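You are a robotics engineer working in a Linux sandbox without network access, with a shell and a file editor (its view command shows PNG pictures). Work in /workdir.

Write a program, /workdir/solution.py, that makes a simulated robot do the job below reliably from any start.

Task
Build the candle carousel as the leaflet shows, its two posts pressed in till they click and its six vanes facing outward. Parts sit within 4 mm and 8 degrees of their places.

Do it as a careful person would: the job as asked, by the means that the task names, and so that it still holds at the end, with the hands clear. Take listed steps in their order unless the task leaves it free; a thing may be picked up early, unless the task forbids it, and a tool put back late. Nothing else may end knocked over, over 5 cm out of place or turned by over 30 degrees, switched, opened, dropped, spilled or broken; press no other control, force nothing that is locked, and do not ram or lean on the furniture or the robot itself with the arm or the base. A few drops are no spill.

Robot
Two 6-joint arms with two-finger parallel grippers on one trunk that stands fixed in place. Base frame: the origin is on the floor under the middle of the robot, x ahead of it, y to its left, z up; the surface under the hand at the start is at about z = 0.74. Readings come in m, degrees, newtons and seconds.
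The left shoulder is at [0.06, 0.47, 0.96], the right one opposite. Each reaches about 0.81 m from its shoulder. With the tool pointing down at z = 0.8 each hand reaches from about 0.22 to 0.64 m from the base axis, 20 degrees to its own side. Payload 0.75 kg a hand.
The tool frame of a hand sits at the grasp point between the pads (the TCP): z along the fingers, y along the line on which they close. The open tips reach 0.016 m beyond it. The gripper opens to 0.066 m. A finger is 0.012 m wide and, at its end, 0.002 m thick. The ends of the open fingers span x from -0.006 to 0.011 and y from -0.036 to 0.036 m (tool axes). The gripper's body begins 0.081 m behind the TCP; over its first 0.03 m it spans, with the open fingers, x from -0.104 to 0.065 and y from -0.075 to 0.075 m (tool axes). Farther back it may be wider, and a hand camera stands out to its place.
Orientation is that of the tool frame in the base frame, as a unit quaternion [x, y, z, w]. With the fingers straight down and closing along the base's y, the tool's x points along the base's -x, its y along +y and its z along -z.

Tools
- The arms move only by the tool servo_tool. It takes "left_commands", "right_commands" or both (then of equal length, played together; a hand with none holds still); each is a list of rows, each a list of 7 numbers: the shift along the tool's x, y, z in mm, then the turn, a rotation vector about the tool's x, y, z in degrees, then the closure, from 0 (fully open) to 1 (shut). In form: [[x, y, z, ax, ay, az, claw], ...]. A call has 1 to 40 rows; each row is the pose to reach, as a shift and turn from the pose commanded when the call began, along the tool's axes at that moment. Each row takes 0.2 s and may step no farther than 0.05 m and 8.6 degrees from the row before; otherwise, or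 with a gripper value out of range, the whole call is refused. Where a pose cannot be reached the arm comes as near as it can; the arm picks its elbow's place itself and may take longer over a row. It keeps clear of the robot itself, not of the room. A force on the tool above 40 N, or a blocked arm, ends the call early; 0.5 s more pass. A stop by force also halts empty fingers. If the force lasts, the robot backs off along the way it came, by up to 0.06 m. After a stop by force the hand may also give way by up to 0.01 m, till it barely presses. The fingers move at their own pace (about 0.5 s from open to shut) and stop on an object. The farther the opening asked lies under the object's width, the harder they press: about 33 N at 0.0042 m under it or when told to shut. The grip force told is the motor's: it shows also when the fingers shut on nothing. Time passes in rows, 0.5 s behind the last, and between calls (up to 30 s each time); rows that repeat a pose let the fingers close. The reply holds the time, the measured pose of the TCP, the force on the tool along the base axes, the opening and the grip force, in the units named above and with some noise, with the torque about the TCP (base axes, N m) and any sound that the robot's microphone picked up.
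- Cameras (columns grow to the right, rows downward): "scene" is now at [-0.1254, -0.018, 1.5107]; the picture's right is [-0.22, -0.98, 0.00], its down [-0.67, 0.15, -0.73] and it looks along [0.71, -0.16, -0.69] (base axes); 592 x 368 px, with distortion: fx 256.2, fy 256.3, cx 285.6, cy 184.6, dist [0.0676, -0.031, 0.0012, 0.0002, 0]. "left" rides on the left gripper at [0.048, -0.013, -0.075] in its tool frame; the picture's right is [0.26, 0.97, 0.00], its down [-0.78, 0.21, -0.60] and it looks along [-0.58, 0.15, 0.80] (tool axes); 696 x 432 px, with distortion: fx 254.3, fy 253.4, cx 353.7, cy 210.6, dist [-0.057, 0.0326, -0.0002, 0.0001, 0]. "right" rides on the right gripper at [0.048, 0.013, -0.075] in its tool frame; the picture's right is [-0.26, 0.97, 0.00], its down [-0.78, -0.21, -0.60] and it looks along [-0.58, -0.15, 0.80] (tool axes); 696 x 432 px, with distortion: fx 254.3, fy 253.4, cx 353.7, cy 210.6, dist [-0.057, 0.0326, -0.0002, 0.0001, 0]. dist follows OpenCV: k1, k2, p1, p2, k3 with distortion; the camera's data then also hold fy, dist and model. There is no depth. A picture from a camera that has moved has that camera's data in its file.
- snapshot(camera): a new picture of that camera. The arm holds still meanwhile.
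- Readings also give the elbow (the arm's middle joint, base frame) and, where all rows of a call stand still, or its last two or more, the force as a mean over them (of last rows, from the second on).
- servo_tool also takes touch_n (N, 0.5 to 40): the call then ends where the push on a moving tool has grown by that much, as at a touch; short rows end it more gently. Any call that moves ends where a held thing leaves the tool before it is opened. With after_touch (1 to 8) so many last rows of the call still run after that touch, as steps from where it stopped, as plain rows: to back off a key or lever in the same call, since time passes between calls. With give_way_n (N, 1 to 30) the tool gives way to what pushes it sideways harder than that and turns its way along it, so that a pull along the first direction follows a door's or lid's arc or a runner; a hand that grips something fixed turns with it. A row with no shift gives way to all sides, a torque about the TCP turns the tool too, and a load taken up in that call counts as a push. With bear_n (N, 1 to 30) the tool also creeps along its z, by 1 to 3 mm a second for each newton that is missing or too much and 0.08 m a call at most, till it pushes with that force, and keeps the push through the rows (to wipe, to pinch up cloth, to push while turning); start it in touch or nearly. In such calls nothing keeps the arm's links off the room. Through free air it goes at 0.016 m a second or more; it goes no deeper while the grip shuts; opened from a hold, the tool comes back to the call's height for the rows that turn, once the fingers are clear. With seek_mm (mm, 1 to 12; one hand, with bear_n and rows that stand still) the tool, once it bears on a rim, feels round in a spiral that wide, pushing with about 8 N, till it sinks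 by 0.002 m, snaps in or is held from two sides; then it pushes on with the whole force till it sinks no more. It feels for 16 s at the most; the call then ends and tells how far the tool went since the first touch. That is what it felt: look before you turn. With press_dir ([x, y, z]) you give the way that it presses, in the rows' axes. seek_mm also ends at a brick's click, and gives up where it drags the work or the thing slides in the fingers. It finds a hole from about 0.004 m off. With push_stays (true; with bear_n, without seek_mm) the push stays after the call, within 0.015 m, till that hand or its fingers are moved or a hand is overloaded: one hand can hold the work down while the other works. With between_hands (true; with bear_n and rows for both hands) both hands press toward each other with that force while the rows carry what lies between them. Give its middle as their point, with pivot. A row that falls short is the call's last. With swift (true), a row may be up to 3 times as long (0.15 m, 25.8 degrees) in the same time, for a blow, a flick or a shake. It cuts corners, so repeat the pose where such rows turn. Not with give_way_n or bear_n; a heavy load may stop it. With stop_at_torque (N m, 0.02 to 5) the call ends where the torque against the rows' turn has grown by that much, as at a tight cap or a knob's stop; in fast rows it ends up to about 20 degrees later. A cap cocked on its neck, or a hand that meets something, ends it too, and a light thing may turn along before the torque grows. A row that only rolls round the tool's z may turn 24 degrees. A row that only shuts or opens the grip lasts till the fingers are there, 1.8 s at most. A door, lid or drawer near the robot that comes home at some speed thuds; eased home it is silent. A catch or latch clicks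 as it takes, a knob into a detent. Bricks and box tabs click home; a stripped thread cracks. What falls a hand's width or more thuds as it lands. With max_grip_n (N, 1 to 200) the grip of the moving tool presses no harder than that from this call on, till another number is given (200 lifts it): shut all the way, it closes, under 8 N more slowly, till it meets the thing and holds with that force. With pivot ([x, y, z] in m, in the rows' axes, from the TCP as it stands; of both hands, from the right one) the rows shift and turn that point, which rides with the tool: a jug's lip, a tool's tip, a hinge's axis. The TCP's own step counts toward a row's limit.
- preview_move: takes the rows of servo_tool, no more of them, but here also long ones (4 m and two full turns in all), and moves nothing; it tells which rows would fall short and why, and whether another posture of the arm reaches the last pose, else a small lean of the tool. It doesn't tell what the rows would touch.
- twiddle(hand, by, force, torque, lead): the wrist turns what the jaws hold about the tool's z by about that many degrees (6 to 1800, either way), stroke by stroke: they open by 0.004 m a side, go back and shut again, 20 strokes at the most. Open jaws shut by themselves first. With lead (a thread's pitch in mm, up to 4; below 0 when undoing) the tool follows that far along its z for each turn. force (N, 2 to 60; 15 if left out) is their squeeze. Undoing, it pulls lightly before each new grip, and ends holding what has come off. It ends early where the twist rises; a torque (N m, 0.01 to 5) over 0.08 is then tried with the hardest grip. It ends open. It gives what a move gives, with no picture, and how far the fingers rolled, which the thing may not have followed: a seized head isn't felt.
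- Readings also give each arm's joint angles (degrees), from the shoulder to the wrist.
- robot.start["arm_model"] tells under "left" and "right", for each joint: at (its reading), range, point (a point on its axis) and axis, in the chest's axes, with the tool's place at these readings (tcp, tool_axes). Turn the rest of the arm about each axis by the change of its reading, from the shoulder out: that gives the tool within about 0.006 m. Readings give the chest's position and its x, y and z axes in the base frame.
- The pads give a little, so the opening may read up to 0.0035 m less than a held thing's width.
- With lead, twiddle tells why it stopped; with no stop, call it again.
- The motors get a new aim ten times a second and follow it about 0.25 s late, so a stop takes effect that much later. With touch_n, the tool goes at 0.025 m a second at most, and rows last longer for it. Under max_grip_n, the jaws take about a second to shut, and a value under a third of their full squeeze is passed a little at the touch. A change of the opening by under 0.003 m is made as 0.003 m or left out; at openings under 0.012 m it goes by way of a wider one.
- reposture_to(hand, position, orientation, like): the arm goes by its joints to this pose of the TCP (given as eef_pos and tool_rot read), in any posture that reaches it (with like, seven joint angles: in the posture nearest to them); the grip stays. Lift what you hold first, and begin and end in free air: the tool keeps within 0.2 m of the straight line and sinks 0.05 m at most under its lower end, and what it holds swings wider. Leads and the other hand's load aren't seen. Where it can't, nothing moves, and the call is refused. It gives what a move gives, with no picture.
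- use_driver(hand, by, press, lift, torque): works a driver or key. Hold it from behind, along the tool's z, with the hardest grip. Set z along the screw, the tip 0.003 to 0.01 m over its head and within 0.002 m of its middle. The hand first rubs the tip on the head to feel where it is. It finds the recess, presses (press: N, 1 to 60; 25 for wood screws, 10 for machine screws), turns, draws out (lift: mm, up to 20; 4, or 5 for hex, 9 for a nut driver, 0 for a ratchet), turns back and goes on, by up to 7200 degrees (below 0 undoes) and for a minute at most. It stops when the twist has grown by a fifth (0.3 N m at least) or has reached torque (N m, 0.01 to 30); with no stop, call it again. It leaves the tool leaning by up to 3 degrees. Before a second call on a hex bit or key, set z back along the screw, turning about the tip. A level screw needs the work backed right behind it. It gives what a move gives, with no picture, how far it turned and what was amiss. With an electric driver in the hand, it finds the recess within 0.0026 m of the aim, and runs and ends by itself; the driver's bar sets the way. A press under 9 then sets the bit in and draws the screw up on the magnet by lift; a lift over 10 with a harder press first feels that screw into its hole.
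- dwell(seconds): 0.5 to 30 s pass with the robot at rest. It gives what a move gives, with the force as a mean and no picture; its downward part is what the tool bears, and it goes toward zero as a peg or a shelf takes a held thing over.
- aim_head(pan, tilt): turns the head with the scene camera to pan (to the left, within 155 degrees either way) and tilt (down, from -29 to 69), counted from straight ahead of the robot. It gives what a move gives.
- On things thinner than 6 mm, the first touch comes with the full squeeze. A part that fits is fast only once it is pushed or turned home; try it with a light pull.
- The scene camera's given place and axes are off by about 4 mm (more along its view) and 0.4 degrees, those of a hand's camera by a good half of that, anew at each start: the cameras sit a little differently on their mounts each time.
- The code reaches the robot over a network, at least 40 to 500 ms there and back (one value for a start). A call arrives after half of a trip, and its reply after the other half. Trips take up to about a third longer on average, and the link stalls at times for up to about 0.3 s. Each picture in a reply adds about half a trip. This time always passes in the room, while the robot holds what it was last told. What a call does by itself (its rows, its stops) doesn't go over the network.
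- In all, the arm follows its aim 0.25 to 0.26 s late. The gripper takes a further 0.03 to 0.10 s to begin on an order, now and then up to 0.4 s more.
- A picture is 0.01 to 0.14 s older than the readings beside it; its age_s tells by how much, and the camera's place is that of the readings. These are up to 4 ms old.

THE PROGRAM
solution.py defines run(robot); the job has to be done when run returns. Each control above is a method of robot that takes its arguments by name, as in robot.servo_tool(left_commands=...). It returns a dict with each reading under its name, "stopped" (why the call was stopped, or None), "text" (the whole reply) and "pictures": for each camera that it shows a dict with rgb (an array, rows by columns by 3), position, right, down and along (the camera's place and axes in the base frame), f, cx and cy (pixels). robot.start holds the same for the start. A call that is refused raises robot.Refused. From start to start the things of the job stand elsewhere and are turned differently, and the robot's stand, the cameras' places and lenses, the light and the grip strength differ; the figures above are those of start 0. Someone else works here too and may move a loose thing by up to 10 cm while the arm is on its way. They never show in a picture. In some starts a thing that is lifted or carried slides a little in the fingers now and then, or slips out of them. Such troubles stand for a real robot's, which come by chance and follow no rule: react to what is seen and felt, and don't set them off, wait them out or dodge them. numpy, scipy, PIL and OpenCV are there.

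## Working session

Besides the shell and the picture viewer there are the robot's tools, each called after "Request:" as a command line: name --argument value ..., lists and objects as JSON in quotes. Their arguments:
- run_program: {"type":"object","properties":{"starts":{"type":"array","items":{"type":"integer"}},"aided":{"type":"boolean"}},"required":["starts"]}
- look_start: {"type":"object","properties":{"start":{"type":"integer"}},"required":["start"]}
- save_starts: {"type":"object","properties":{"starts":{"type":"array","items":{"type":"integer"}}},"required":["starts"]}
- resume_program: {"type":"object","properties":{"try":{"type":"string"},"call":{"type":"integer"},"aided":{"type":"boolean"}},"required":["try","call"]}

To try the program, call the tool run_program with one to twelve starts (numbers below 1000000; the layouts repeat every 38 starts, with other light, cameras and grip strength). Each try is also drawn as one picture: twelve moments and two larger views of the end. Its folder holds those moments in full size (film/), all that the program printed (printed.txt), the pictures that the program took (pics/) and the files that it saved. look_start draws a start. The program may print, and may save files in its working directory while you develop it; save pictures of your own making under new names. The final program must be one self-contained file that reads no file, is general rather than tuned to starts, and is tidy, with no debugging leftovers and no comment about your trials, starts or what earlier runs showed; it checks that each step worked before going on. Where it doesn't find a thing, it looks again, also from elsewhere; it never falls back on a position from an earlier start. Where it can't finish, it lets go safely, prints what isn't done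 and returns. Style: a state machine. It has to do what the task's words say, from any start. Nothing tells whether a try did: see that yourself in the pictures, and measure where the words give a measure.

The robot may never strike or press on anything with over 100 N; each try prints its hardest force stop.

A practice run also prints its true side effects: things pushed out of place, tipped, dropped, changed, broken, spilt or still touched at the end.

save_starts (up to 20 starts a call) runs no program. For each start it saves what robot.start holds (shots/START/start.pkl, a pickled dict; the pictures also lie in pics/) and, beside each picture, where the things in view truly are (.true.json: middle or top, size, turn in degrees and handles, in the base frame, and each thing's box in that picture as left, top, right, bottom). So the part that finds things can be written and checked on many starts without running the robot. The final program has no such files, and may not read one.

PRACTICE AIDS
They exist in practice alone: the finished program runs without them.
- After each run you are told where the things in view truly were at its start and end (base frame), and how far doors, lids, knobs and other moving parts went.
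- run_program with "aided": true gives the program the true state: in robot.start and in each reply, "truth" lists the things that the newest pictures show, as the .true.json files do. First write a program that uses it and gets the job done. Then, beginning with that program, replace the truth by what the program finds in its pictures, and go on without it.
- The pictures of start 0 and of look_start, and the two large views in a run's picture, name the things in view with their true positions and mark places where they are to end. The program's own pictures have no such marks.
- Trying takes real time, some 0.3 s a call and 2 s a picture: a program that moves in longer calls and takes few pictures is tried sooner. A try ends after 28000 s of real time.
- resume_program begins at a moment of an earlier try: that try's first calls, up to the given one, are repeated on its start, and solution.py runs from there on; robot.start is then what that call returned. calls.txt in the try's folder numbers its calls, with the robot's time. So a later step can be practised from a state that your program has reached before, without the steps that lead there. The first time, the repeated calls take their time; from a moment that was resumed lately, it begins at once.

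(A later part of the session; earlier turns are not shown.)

View /workdir/pics/m.png

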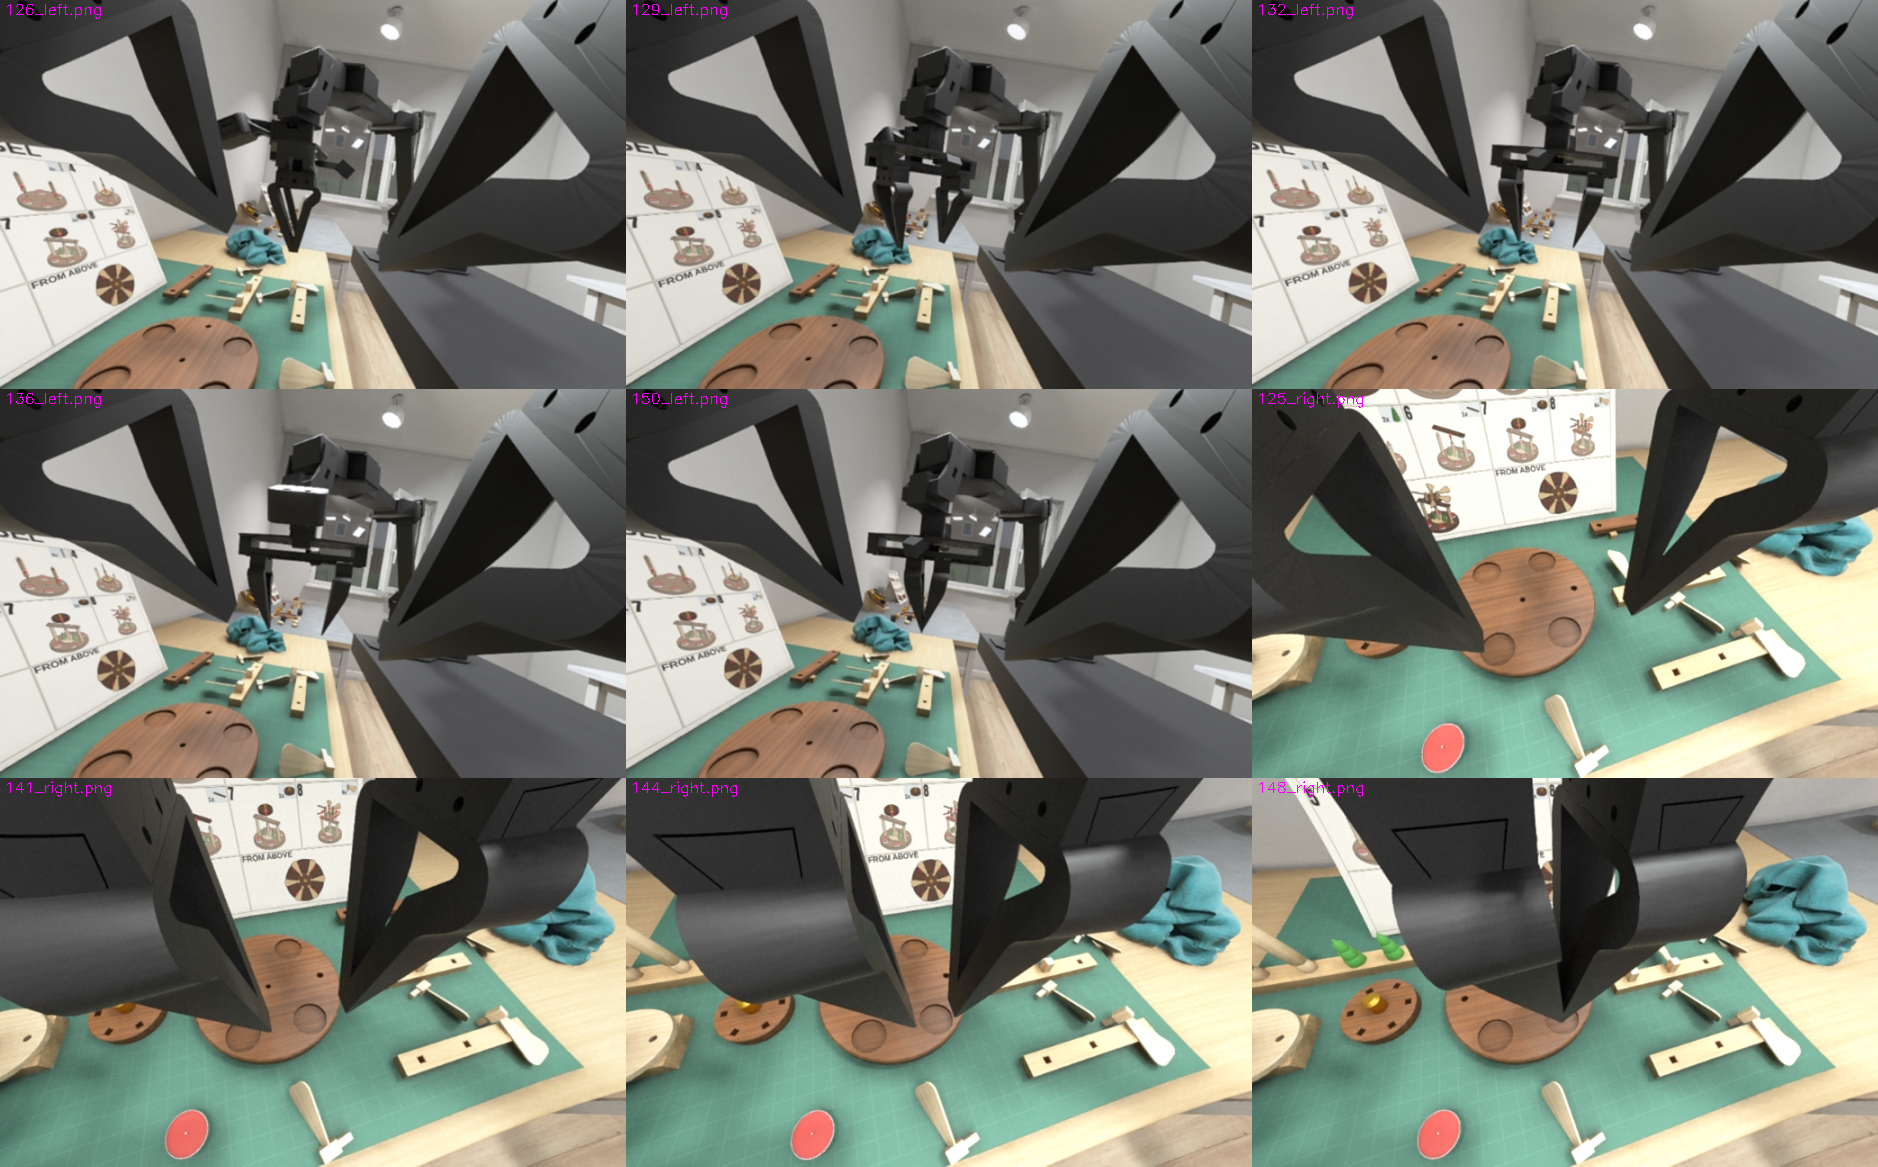

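```bash
cd /workdir; ls -la . src dev; cat src/a_geom.py src/b_shape.py
```

```text
.:
total 52
drwxr-xr-x  8 agent agent 4096 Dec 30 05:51 .
drwxr-xr-x 22 root  root  4096 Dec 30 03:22 ..
drwxr-xr-x  2 agent agent 4096 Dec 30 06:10 dev
-rw-r--r--  1 agent agent  592 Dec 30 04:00 dump.py
-rw-r--r--  1 agent agent  527 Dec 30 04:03 dump2.py
drwxr-xr-x  2 agent agent 4096 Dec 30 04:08 pics
drwxr-xr-x 12 agent agent 4096 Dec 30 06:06 runs
drwxr-xr-x 40 agent agent 4096 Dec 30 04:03 shots
-rw-r--r--  1 agent agent 5875 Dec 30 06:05 solution.py
drwxr-xr-x  2 agent agent 4096 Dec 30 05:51 src
drwxr-xr-x  3 agent agent 4096 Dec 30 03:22 start0

dev:
total 213380
drwxr-xr-x 2 agent agent      4096 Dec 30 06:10 .
drwxr-xr-x 8 agent agent      4096 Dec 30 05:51 ..
-rw-r--r-- 1 agent agent      2842 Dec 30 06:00 G.json
-rw-r--r-- 1 agent agent       528 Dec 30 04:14 an1.py
-rw-r--r-- 1 agent agent      1453 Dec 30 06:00 an2.py
-rw-r--r-- 1 agent agent      1499 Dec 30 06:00 an3.py
-rw-r--r-- 1 agent agent      1964 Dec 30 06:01 an4.py
-rw-r--r-- 1 agent agent      1311 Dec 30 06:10 an5.py
-rw-r--r-- 1 agent agent      3844 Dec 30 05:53 ba.py
-rw-r--r-- 1 agent agent      1345 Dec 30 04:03 base0.py
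-rw-r--r-- 1 agent agent      6414 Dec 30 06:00 bodies.pkl
-rw-r--r-- 1 agent agent       889 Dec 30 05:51 g1.py
-rw-r--r-- 1 agent agent       401 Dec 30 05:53 g2.py
-rw-r--r-- 1 agent agent       724 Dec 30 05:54 g3.py
-rw-r--r-- 1 agent agent       384 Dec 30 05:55 g4.py
-rw-r--r-- 1 agent agent      1000 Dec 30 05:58 g5.py
-rw-r--r-- 1 agent agent      3290 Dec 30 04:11 kin0.py
-rw-r--r-- 1 agent agent      1892 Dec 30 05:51 lib.py
-rw-r--r-- 1 agent agent      4002 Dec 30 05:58 models0.py
-rw-r--r-- 1 agent agent       838 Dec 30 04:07 mont.py
-rw-r--r-- 1 agent agent      1253 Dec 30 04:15 rect0.py
-rw-r--r-- 1 agent agent       561 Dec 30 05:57 show.py
-rw-r--r-- 1 agent agent 218406786 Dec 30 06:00 views.pkl

src:
total 32
drwxr-xr-x 2 agent agent 4096 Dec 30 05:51 .
drwxr-xr-x 8 agent agent 4096 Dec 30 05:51 ..
-rw-r--r-- 1 agent agent 2059 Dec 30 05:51 a_geom.py
-rw-r--r-- 1 agent agent 6561 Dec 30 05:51 b_shape.py
-rw-r--r-- 1 agent agent 9429 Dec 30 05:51 d_view.py
import itertools

import cv2
import numpy as np
from scipy.spatial import ConvexHull
from scipy.spatial.transform import Rotation

# ----------------------------------------------------------------------------- poses

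MM = 0.001
DEG = np.pi / 180
X, Y, Z = np.eye(3)
DOWN = np.diag([-1.0, 1.0, -1.0])


def turn(axis, angle=1.0):
    return Rotation.from_rotvec(np.multiply.outer(angle, axis)).as_matrix()


def turn_of(R):
    return Rotation.from_matrix(R).as_rotvec()


def pose(R=np.eye(3), p=(0, 0, 0)):
    R, p = np.asarray(R, float), np.asarray(p, float)
    T = np.zeros(np.broadcast_shapes(R.shape[:-2], p.shape[:-1]) + (4, 4))
    T[..., :3, :3], T[..., :3, 3], T[..., 3, 3] = R, p, 1
    return T


def inv(T):
    R = np.swapaxes(T[..., :3, :3], -1, -2)
    return pose(R, -(R @ T[..., :3, 3:])[..., 0])


def apply(T, P):
    """Carries a point, or rows of points, by one pose or a stack of them."""
    P = np.asarray(P, float)
    if P.ndim == 1:
        return T[..., :3, :3] @ P + T[..., :3, 3]
    return P @ np.swapaxes(T[..., :3, :3], -1, -2) + T[..., None, :3, 3]


def shifted(T, d):
    return pose(T[..., :3, :3], T[..., :3, 3] + d)


def nudged(T, d):
    """Shifts a pose by d[:3] and turns it by d[3:] about its own origin, in outer axes."""
    return pose(turn(d[..., 3:]) @ T[..., :3, :3], T[..., :3, 3] + d[..., :3])


def gap(T, T0):
    """The nudge that leads from T0 to T."""
    turned = turn_of(T[..., :3, :3] @ np.swapaxes(T0[..., :3, :3], -1, -2))
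    return np.concatenate([T[..., :3, 3] - T0[..., :3, 3], turned], -1)


def about(point, R):
    return pose(R, point - R @ point)


def norm(v):
    return np.linalg.norm(v, axis=-1)


def unit(v):
    return v / np.maximum(norm(v), 1e-12)[..., None]


def angle(a, b):
    return np.arccos(np.clip(np.sum(unit(a) * unit(b), -1), -1, 1))


def aligning(a, b):
    """The least turn that lays direction a on direction b."""
    return turn(unit(np.cross(a, b)) * angle(a, b))


def skew(v):
    return np.array([[0, -v[2], v[1]], [v[2], 0, -v[0]], [-v[1], v[0], 0]])


# ----------------------------------------------------------------------------- shapes

class Shape:
    """A rigid thing made of convex solids, with the edges that a camera sees. Built in mm."""

    def __init__(self, step):
        self.step = step
        self.solids, self.corners, self.skin = [], [], []
        self.edges = np.zeros((0, 13))  # point, tangent, the two faces' normals, weight
        self.limbs = np.zeros((0, 7))   # axis x and y, radius, height, normal (r, z), side

    def _solid(self, corners):
        corners = np.asarray(corners, float) * MM
        planes = ConvexHull(corners).equations
        planes = planes[np.unique(planes.round(5), axis=0, return_index=True)[1]]
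        middle = (corners.min(0) + corners.max(0)) / 2
        self.solids.append((planes, middle, norm(corners - middle).max()))
        self.corners.append(corners)

    def _edge(self, P, tangent, n1, n2, weight=1.0):
        rows = [np.broadcast_to(v, P.shape) for v in (P * MM, unit(tangent), n1, n2)]
        self.edges = np.vstack([self.edges, np.c_[(*rows, np.full(len(P), weight))]])

    def _count(self, length, least=1, step=None):
        return max(least, int(length / (step or self.step) + 0.43))

    def line(self, a, b, n1=Z, n2=-Z, weight=1.0, least=1):
        a, b = np.array(a, float), np.array(b, float)
        n = self._count(norm(b - a), least)
        self._edge(a + np.outer((np.arange(n) + 0.5) / n, b - a), b - a, n1, n2, weight)

    def ring(self, r, z, at=(0, 0), n1=(0, 1), n2=(0, 1), weight=1.0):
        n = self._count(2 * np.pi * r, 12)
        out = turn(Z, (np.arange(n) + 0.5) * 2 * np.pi / n)[:, :, 0]
        self._edge(out * r + [*at, z], np.cross(Z, out), out * n1[0] + Z * n1[1], out * n2[0] + Z * n2[1], weight)

    def square(self, side, z, at, spin=0.0):
        P = np.array([[1, 1, 0], [-1, 1, 0], [-1, -1, 0], [1, -1, 0]]) * side / 2 @ turn(Z, spin).T + [*at, z]
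        for a, b in zip(P, np.roll(P, -1, 0)):
            self.line(a, b, Z, Z, least=2)

    def prism(self, outline, z0, z1, R=np.eye(3), p=(0, 0, 0), hidden=(), weight=1.0):
        """A convex, anticlockwise outline drawn out from z0 to z1, then turned and shifted."""
        lo, hi = (np.c_[outline, np.full(len(outline), z)] @ R.T + p for z in (z0, z1))
        up, ahead = R[:, 2], np.roll(lo, -1, 0) - lo
        sides = unit(np.cross(ahead, up))
        self._solid(np.vstack([lo, hi]))
        for i, side in enumerate(sides):
            self.skin.append((lo[i], lo[i] + ahead[i], hi[i], hi[i] + ahead[i]))
            for face, normal in ((lo, -up), (hi, up)):
                self.skin.append((face[i], face[i] + ahead[i], face.mean(0), face.mean(0)))
                if i not in hidden and not (face is hi and "top" in hidden):
                    self.line(face[i], face[i] + ahead[i], side, normal, weight)
            if side @ sides[i - 1] < 0.5 and i not in hidden and (i - 1) % len(lo) not in hidden:
                self.line(lo[i], hi[i], side, sides[i - 1], weight)

    def box(self, x0, x1, y0, y1, z0, z1, **more):
        self.prism([(x0, y0), (x1, y0), (x1, y1), (x0, y1)], z0, z1, **more)

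    def lathe(self, profile, at=(0, 0), weight=1.0):
        """A turned body from its (radius, height) profile, listed from the bottom up."""
        profile = np.array(profile, float)
        steps = np.diff(profile, axis=0)
        normals = unit(np.c_[steps[:, 1], -steps[:, 0]])
        out = turn(Z, np.arange(16) * np.pi / 8)[:, :, 0]
        for i, (a, b) in enumerate(zip(profile, profile[1:])):
            lo, hi = (out * r + [*at, z] for r, z in (a, b))
            self.skin += list(zip(lo, np.roll(lo, 1, 0), hi, np.roll(hi, 1, 0)))
            if b[1] > a[1] + 0.01:
                self._solid(np.vstack([lo, hi]))
                n = self._count(norm(b - a))
                for k, side in itertools.product(range(n), (-1, 1)):
                    point = np.r_[at, a + (b - a) * (k + 0.5) / n] * MM
                    self.limbs = np.vstack([self.limbs, np.r_[point, normals[i], side]])
            if i and normals[i - 1] @ normals[i] < 0.9 and steps[i - 1] @ normals[i] > 0:
                self.ring(a[0], a[1], at, normals[i - 1], normals[i], weight)

    def done(self):
        self.corners = np.vstack(self.corners)
        self.middle = (self.corners.min(0) + self.corners.max(0)) / 2
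        self.radius = norm(self.corners - self.middle).max()
        return self

    def outline(self, eye):
        """Edge points that face an eye: places, tangents, weights and outward normals (nil on creases)."""
        P, tangent, n1, n2 = (self.edges[:, i:i + 3] for i in (0, 3, 6, 9))
        sight = unit(eye - P)
        f1, f2 = np.sum(n1 * sight, 1), np.sum(n2 * sight, 1)
        rim = np.minimum(f1, f2) < 0
        crease = np.where(np.sum(n1 * n2, 1) > 0.99, 1.0, 0.4) * (np.minimum(f1, f2) > 0.15)
        weight = self.edges[:, 12] * np.where(rim, np.maximum(f1, f2) > 0, crease)
        out = (n1 + n2) * rim[:, None]
        if len(self.limbs):
            ax, ay, r, z, nr, nz, side = self.limbs.T
            cos = (r - nz * (eye[2] - z) / nr) / np.maximum(np.hypot(eye[0] - ax, eye[1] - ay), 1e-6)
            phi = np.arctan2(eye[1] - ay, eye[0] - ax) + side * np.arccos(np.clip(cos, -1, 1))
            c, s = np.cos(phi), np.sin(phi)
            P = np.vstack([P, np.c_[ax + r * c, ay + r * s, z]])
            tangent = np.vstack([tangent, np.c_[-nz * c, -nz * s, nr]])
            out = np.vstack([out, np.c_[nr * c, nr * s, nz]])
            weight = np.r_[weight, np.abs(cos) < 0.95]
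        return P, tangent, weight, out

    def hides(self, P, eye, grow=-0.3 * MM):
        """Which points this shape hides from the eye (both in its own frame)."""
        hidden = np.zeros(len(P), bool)
        ray = P - eye
        length2 = np.maximum(np.sum(ray * ray, 1), 1e-12)
        for planes, middle, radius in self.solids:
            t = np.clip(ray @ (middle - eye) / length2, 0, 1)
            near = np.flatnonzero(~hidden & (norm(eye - middle + ray * t[:, None]) < radius + max(grow, 0)))
            if len(near):
                at_point = P[near] @ planes[:, :3].T + planes[:, 3] - grow
                at_eye = planes[:, :3] @ eye + planes[:, 3] - grow
                t = at_point / np.where(at_point == at_eye, 1e-12, at_point - at_eye)
                enter = np.where(at_point > 0, np.where(at_eye > 0, 2, t), 0).max(1)
                leave = np.where((at_point <= 0) & (at_eye > 0), t, 1).min(1)
                hidden[near] = enter < leave
        return hidden
```

```bash
cd /workdir; cat src/d_view.py; cat dev/kin0.py
```

```text
# ----------------------------------------------------------------------------- pictures

BINS = 8


class Frame:
    """A pose that a fit may change, held to `prior` by the 6 x 6 matrix `hold`; None fixes it."""

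    def __init__(self, T, hold=None):
        self.T, self.prior, self.hold = T.copy(), T.copy(), hold


class Body(Frame):
    def __init__(self, shape, T, hold=None):
        super().__init__(T, hold)
        self.shape = shape


def holding(shift, spin, R=np.eye(3)):
    """The hold for a pose known to `shift` mm and `spin` degrees (each one number, or three along R)."""
    spread = np.r_[np.ones(3) * shift * MM, np.ones(3) * spin * DEG]
    return np.kron(np.eye(2), R.T) / spread[:, None]


def camera_pose(picture):
    axes = np.array([picture["right"], picture["down"], picture["along"]]).T
    return pose(Rotation.from_matrix(axes).as_matrix(), picture["position"])


class View(Frame):
    """A picture freed of its distortion, with the camera's pose and the strength of its edges."""

    def __init__(self, picture, T=None, hold=None):
        super().__init__(camera_pose(picture) if T is None else T, hold)
        self.f = np.array([picture["f"], picture.get("fy", picture["f"])])
        self.c = np.array([picture["cx"], picture["cy"]])
        K = np.array([[self.f[0], 0, self.c[0]], [0, self.f[1], self.c[1]], [0, 0, 1]])
        self.size = np.array(picture["rgb"].shape[1::-1])
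        u, v = cv2.initUndistortRectifyMap(K, np.array(picture.get("dist", np.zeros(5)), float), None, K,
                                           tuple(self.size), cv2.CV_32FC1)
        self.rgb = cv2.remap(np.ascontiguousarray(picture["rgb"]), u, v, cv2.INTER_CUBIC, None, cv2.BORDER_REPLICATE)
        self.free = (u > 2) & (v > 2) & (u < self.size[0] - 3) & (v < self.size[1] - 3)
        self.soft = cv2.GaussianBlur(np.sqrt(self.rgb.astype(np.float32) + 10), (0, 0), 0.8)
        self._strength = {}

    def project(self, P, T=None):
        """Pixels and depths of points, for this camera's pose or others."""
        Q = apply(inv(self.T if T is None else T), P)
        return Q[..., :2] / np.maximum(Q[..., 2:], 1e-3) * self.f + self.c, Q[..., 2]

    def rays(self, uv):
        xy = (np.asarray(uv, float) - self.c) / self.f
        return unit(np.concatenate([xy, np.ones_like(xy[..., :1])], -1)) @ self.T[:3, :3].T

    def on_level(self, uv, z):
        ray = self.rays(uv)
        return self.T[:3, 3] + ray * ((z - self.T[2, 3]) / np.minimum(ray[..., 2], -1e-3))[..., None]

    def at(self, layer, uv, outside=0):
        u, v = np.rint(uv[..., 0]).astype(int), np.rint(uv[..., 1]).astype(int)
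        inside = (u >= 0) & (v >= 0) & (u < self.size[0]) & (v < self.size[1])
        return np.where(inside, layer[v * inside, u * inside], outside)

    def strength(self, slack):
        """For each of BINS directions, how sure an edge across it lies within `slack` pixels."""
        if slack not in self._strength:
            if slack == 0:
                gx, gy = (cv2.Sobel(self.soft, cv2.CV_32F, *d, scale=1 / 8) for d in ((1, 0), (0, 1)))
                xx, yy, xy = (cv2.GaussianBlur((a * b).mean(2), (0, 0), 0.7) for a, b in ((gx, gx), (gy, gy), (gx, gy)))
                size = np.sqrt(np.hypot(xx - yy, 2 * xy))
                floor = 0.03 + 2.5 * np.median(size[self.free])
                sure = size ** 2 / (size ** 2 + floor ** 2) * size / (cv2.dilate(size, np.ones((5, 5))) + 1e-6)
                twice = np.arctan2(2 * xy, xx - yy)
                layers = [sure * np.maximum(np.cos(twice - 2 * np.pi * k / BINS), 0) ** 2 for k in range(BINS)]
            else:
                disc = cv2.getStructuringElement(cv2.MORPH_ELLIPSE, (2 * slack + 1,) * 2)
                layers = [cv2.GaussianBlur(cv2.dilate(layer, disc), (0, 0), 0.6 * slack) for layer in self.strength(0)]
            self._strength[slack] = np.array(layers, np.float32)
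        return self._strength[slack]

    def response(self, uv, normal, slack, unseen):
        """Edge strength at pixels across the given normals; `unseen` where the picture shows nothing."""
        u, v = np.rint(uv[..., 0]).astype(int), np.rint(uv[..., 1]).astype(int)
        inside = (u >= 0) & (v >= 0) & (u < self.size[0]) & (v < self.size[1])
        u, v = u * inside, v * inside
        k = np.rint(np.arctan2(normal[..., 1], normal[..., 0]) * BINS / np.pi).astype(int) % BINS
        return np.where(inside & self.free[v, u], self.strength(slack)[k, v, u], unseen)

    def normals(self, P, tangent, T=None):
        uv, depth = self.project(P, T)
        along = self.project(P + tangent * 1e-4, T)[0] - uv
        return uv, unit(along[..., ::-1] * [1, -1]), depth, norm(along) * depth / (1e-4 * self.f[0])

    def edges_of(self, body, others=()):
        """The body's edge points that show here: their numbers, places, tangents and weights."""
        P, tangent, weight, _ = body.shape.outline(apply(inv(body.T), self.T[:3, 3]))
        P, tangent = apply(body.T, P), tangent @ body.T[:3, :3].T
        uv, _, depth, spread = self.normals(P, tangent)
        keep = np.flatnonzero((weight > 0) & (depth > 0.02) & (spread > 0.25) & self.at(self.free, uv, False))
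        for other in [body] + [o for o in others if o is not body]:
            back = inv(other.T)
            keep = keep[~other.shape.hides(apply(back, P[keep]), apply(back, self.T[:3, 3]))]
        return keep, P[keep], tangent[keep], weight[keep]

    def find_edges(self, uv, normal, reach):
        """For each pixel, how far along its normal the likeliest edge lies, and how sure that is."""
        n = int(reach) + 2
        steps = np.arange(-n, n + 1, dtype=float)
        line = uv[:, None] + normal[:, None] * steps[:, None]
        side = (normal[:, ::-1] * [1, -1])[:, None]
        profile = sum(cv2.remap(self.soft, (line + k * side).astype(np.float32), None, cv2.INTER_LINEAR, None,
                                cv2.BORDER_REPLICATE) for k in (-1.5, 0, 1.5)) / 3
        slope = np.sqrt(np.mean((profile[:, 2:] - profile[:, :-2]) ** 2, 2)) / 2
        before, size, after = slope[:, :-2], slope[:, 1:-1], slope[:, 2:]
        place = steps[2:-2] + np.clip(0.5 * (after - before) / np.maximum(2 * size - before - after, 1e-6), -1, 1)
        sure = size ** 2 / (size ** 2 + 0.1 ** 2) * (size >= before) * (size > after)
        sure = sure * self.at(self.free, line[:, 2:-2], False)
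        best = np.argmax(sure * size ** 0.3 * np.exp(-0.5 * (place / (0.6 * reach)) ** 2), 1)
        rows = np.arange(len(uv))
        return place[rows, best], sure[rows, best]

    def pull(self, P, normal):
        """How many pixels along its normal each point moves per metre of shift."""
        Q = apply(inv(self.T), P)
        g = normal * self.f / Q[:, 2:]
        return np.c_[g, -np.sum(g * Q[:, :2], 1) / Q[:, 2]] @ self.T[:3, :3].T


def fit(views, bodies, others=(), reaches=(6, 4, 3, 2, 2), noise=2.0):
    """Moves the free views and bodies till the bodies' edges lie on the pictures' edges."""
    free = [frame for frame in (*views, *bodies) if frame.hold is not None]
    slot = {id(frame): slice(6 * i, 6 * i + 6) for i, frame in enumerate(free)}
    for reach in reaches:
        matches = []
        for view, body in itertools.product(views, bodies):
            if view.hold is not None or body.hold is not None:
                _, P, tangent, weight = view.edges_of(body, (*bodies, *others))
                if len(P):
                    uv, normal = view.normals(P, tangent)[:2]
                    offset, sure = view.find_edges(uv, normal, reach)
                    matches.append((view, body, apply(inv(body.T), P), normal, np.sum(uv * normal, 1) + offset,
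                                    weight * sure))
        for _ in range(3):
            H, g = np.zeros((6 * len(free),) * 2), np.zeros(6 * len(free))
            for frame in free:
                s = slot[id(frame)]
                H[s, s] = frame.hold.T @ frame.hold
                g[s] = H[s, s] @ gap(frame.prior, frame.T)
            for view, body, local, normal, goal, weight in matches:
                P = apply(body.T, local)
                miss = goal - np.sum(view.project(P)[0] * normal, 1)
                w = weight / (1 + (miss / (0.3 * reach)) ** 2) / noise ** 2
                pull = view.pull(P, normal)
                parts = [(slot[id(frame)], sign * np.c_[pull, np.cross(P - frame.T[:3, 3], pull)])
                         for frame, sign in ((view, -1), (body, 1)) if frame.hold is not None]
                for s, J in parts:
                    g[s] += J.T @ (w * miss)
                    for s2, J2 in parts:
                        H[s, s2] += (J.T * w) @ J2
            step = np.linalg.solve(H, g)
            for frame in free:
                frame.T = nudged(frame.T, step[slot[id(frame)]])
    spread = np.linalg.inv(H)
    for frame in free:
        frame.spread = spread[slot[id(frame)], slot[id(frame)]]


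def agreement(views, body, others=(), within=1.2):
    """The share of a body's visible edge points that lie on edges of the pictures, and their number."""
    hits = count = 0.0
    for view in views:
        _, P, tangent, weight = view.edges_of(body, others)
        if len(P):
            offset, sure = view.find_edges(*view.normals(P, tangent)[:2], 2)
            hits += np.sum(weight * sure * (np.abs(offset) < within))
            count += weight.sum()
    return hits / max(count, 1), count


import numpy as np, cv2, time, pickle
from scipy.spatial.transform import Rotation as Rot
DOWN=np.diag([-1.,1,-1])
def rz(a): c,s=np.cos(a),np.sin(a); return np.array([[c,-s,0],[s,c,0],[0,0,1.]])
def ry(a): c,s=np.cos(a),np.sin(a); return np.array([[c,0,s],[0,1.,0],[-s,0,c]])
def rx(a): c,s=np.cos(a),np.sin(a); return np.array([[1.,0,0],[0,c,-s],[0,s,c]])
D=np.pi/180
L1=np.hypot(.3,.06); A1=np.arctan2(.06,.3); L2=0.3; L3=0.1997
SH={'left':np.array([.06,.47,.96]),'right':np.array([.06,-.47,.96])}
SG={'left':-1,'right':1}
def TT(R,p):
    T=np.eye(4); T[:3,:3]=R; T[:3,3]=p; return T
def fk(side,q,full=False):
    R1=rz(q[0]); e=SH[side]+R1@ry(q[1]+A1)[:,2]*L1
    R3=R1@ry(q[1]+q[2]); w=e+R3[:,2]*L2
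    R4=R3@rz(q[3]); R=R4@ry(q[4])@rz(q[5]); p=w+R[:,2]*L3
    if not full: return TT(R,p)
    ax=[np.array([0,0,1.]),R1[:,1],R1[:,1],R3[:,2],R4[:,1],R[:,2]]; pt=[SH[side],SH[side],e,w,w,w]
    J=np.array([np.r_[np.cross(a,p-o),a] for a,o in zip(ax,pt)]).T
    return TT(R,p),J,ax,pt
def ik(side,T):
    w=T[:3,3]-T[:3,2]*L3-SH[side]; r=np.hypot(w[0],w[1]); d=np.linalg.norm(w)
    c=(d*d-L1*L1-L2*L2)/(2*L1*L2)
    if c>1: return None
    b=np.arccos(c); q1=np.arctan2(w[1],w[0])
    u=np.arctan2(r,w[2])-np.arctan2(L2*np.sin(b),L1+L2*np.cos(b))
    q2=u-A1; q3=b+A1
    M=(rz(q1)@ry(q2+q3)).T@T[:3,:3]
    return np.array([q1,q2,q3,np.arctan2(M[1,2],M[0,2]),np.arccos(M[2,2]),np.arctan2(M[2,1],-M[2,0])])
def read_T(r,side): return TT(Rot.from_quat(r[side+'_tool_rot']).as_matrix(),r[side+'_eef_pos'])
def read_q(r,side):
    a=np.array(r[side+'_joint angles'])[[0,1,3,4,5,6]]*D; s=SG[side]; return a*[s,1,1,s,1,s]
def row(T0,T,claw):
    M=np.linalg.inv(T0)@T
    return [float(x) for x in [*(M[:3,3]*1000),*Rot.from_matrix(M[:3,:3]).as_rotvec(degrees=True),claw]]
class Bot:
    def __init__(s,robot):
        s.robot=robot; s.last=robot.start; s.log=[]
        s.cmd={a:TT(DOWN,read_T(s.last,a)[:3,3]) for a in SH}; s.claw={a:0. for a in SH}
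    def play(s,paths,**kw):
        n=max(len(p) for p in paths.values())
        for k in range(0,n,40):
            arg={}
            for a,p in paths.items():
                seg=[p[min(i,len(p)-1)] for i in range(k,min(n,k+40))]
                arg[a+'_commands']=[row(s.cmd[a],T,s.claw[a]) for T in seg]; s.cmd[a]=seg[-1]
            s.last=s.robot.servo_tool(**arg,**kw)
            if s.last['stopped'] or 'reach' in s.last['text']: print(s.last['text'])
        s.log.append(dict(cmd=dict(s.cmd),r={k:v for k,v in s.last.items() if k not in('pictures',)}))
        return s.last
    def jpath(s,a,q,v=1.):
        q0=ik(a,s.cmd[a]); n=1
        while True:
            P=[fk(a,q0+(q-q0)*k/n) for k in range(n+1)]
            rr=np.array([row(A,B,0) for A,B in zip(P,P[1:])])
            if np.linalg.norm(rr[:,:3],axis=1).max()<45*v and np.linalg.norm(rr[:,3:6],axis=1).max()<8*v: return P[1:]
            n+=1
    def goq(s,v=1.,**qs): return s.play({a:s.jpath(a,q,v) for a,q in qs.items()})
    def go(s,a,T,v=1.):
        q=ik(a,T)
        if q is None: print('no ik',a,T[:3,3]); return None
        return s.goq(v,**{a:q})
    def snap(s,c):
        r=s.robot.snapshot(camera=c); s.log.append(dict(cam=c,pic=r['pictures'][c],truth=r.get('truth'),cmd=dict(s.cmd),r={k:v for k,v in s.last.items() if k!='pictures'})); return r
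```

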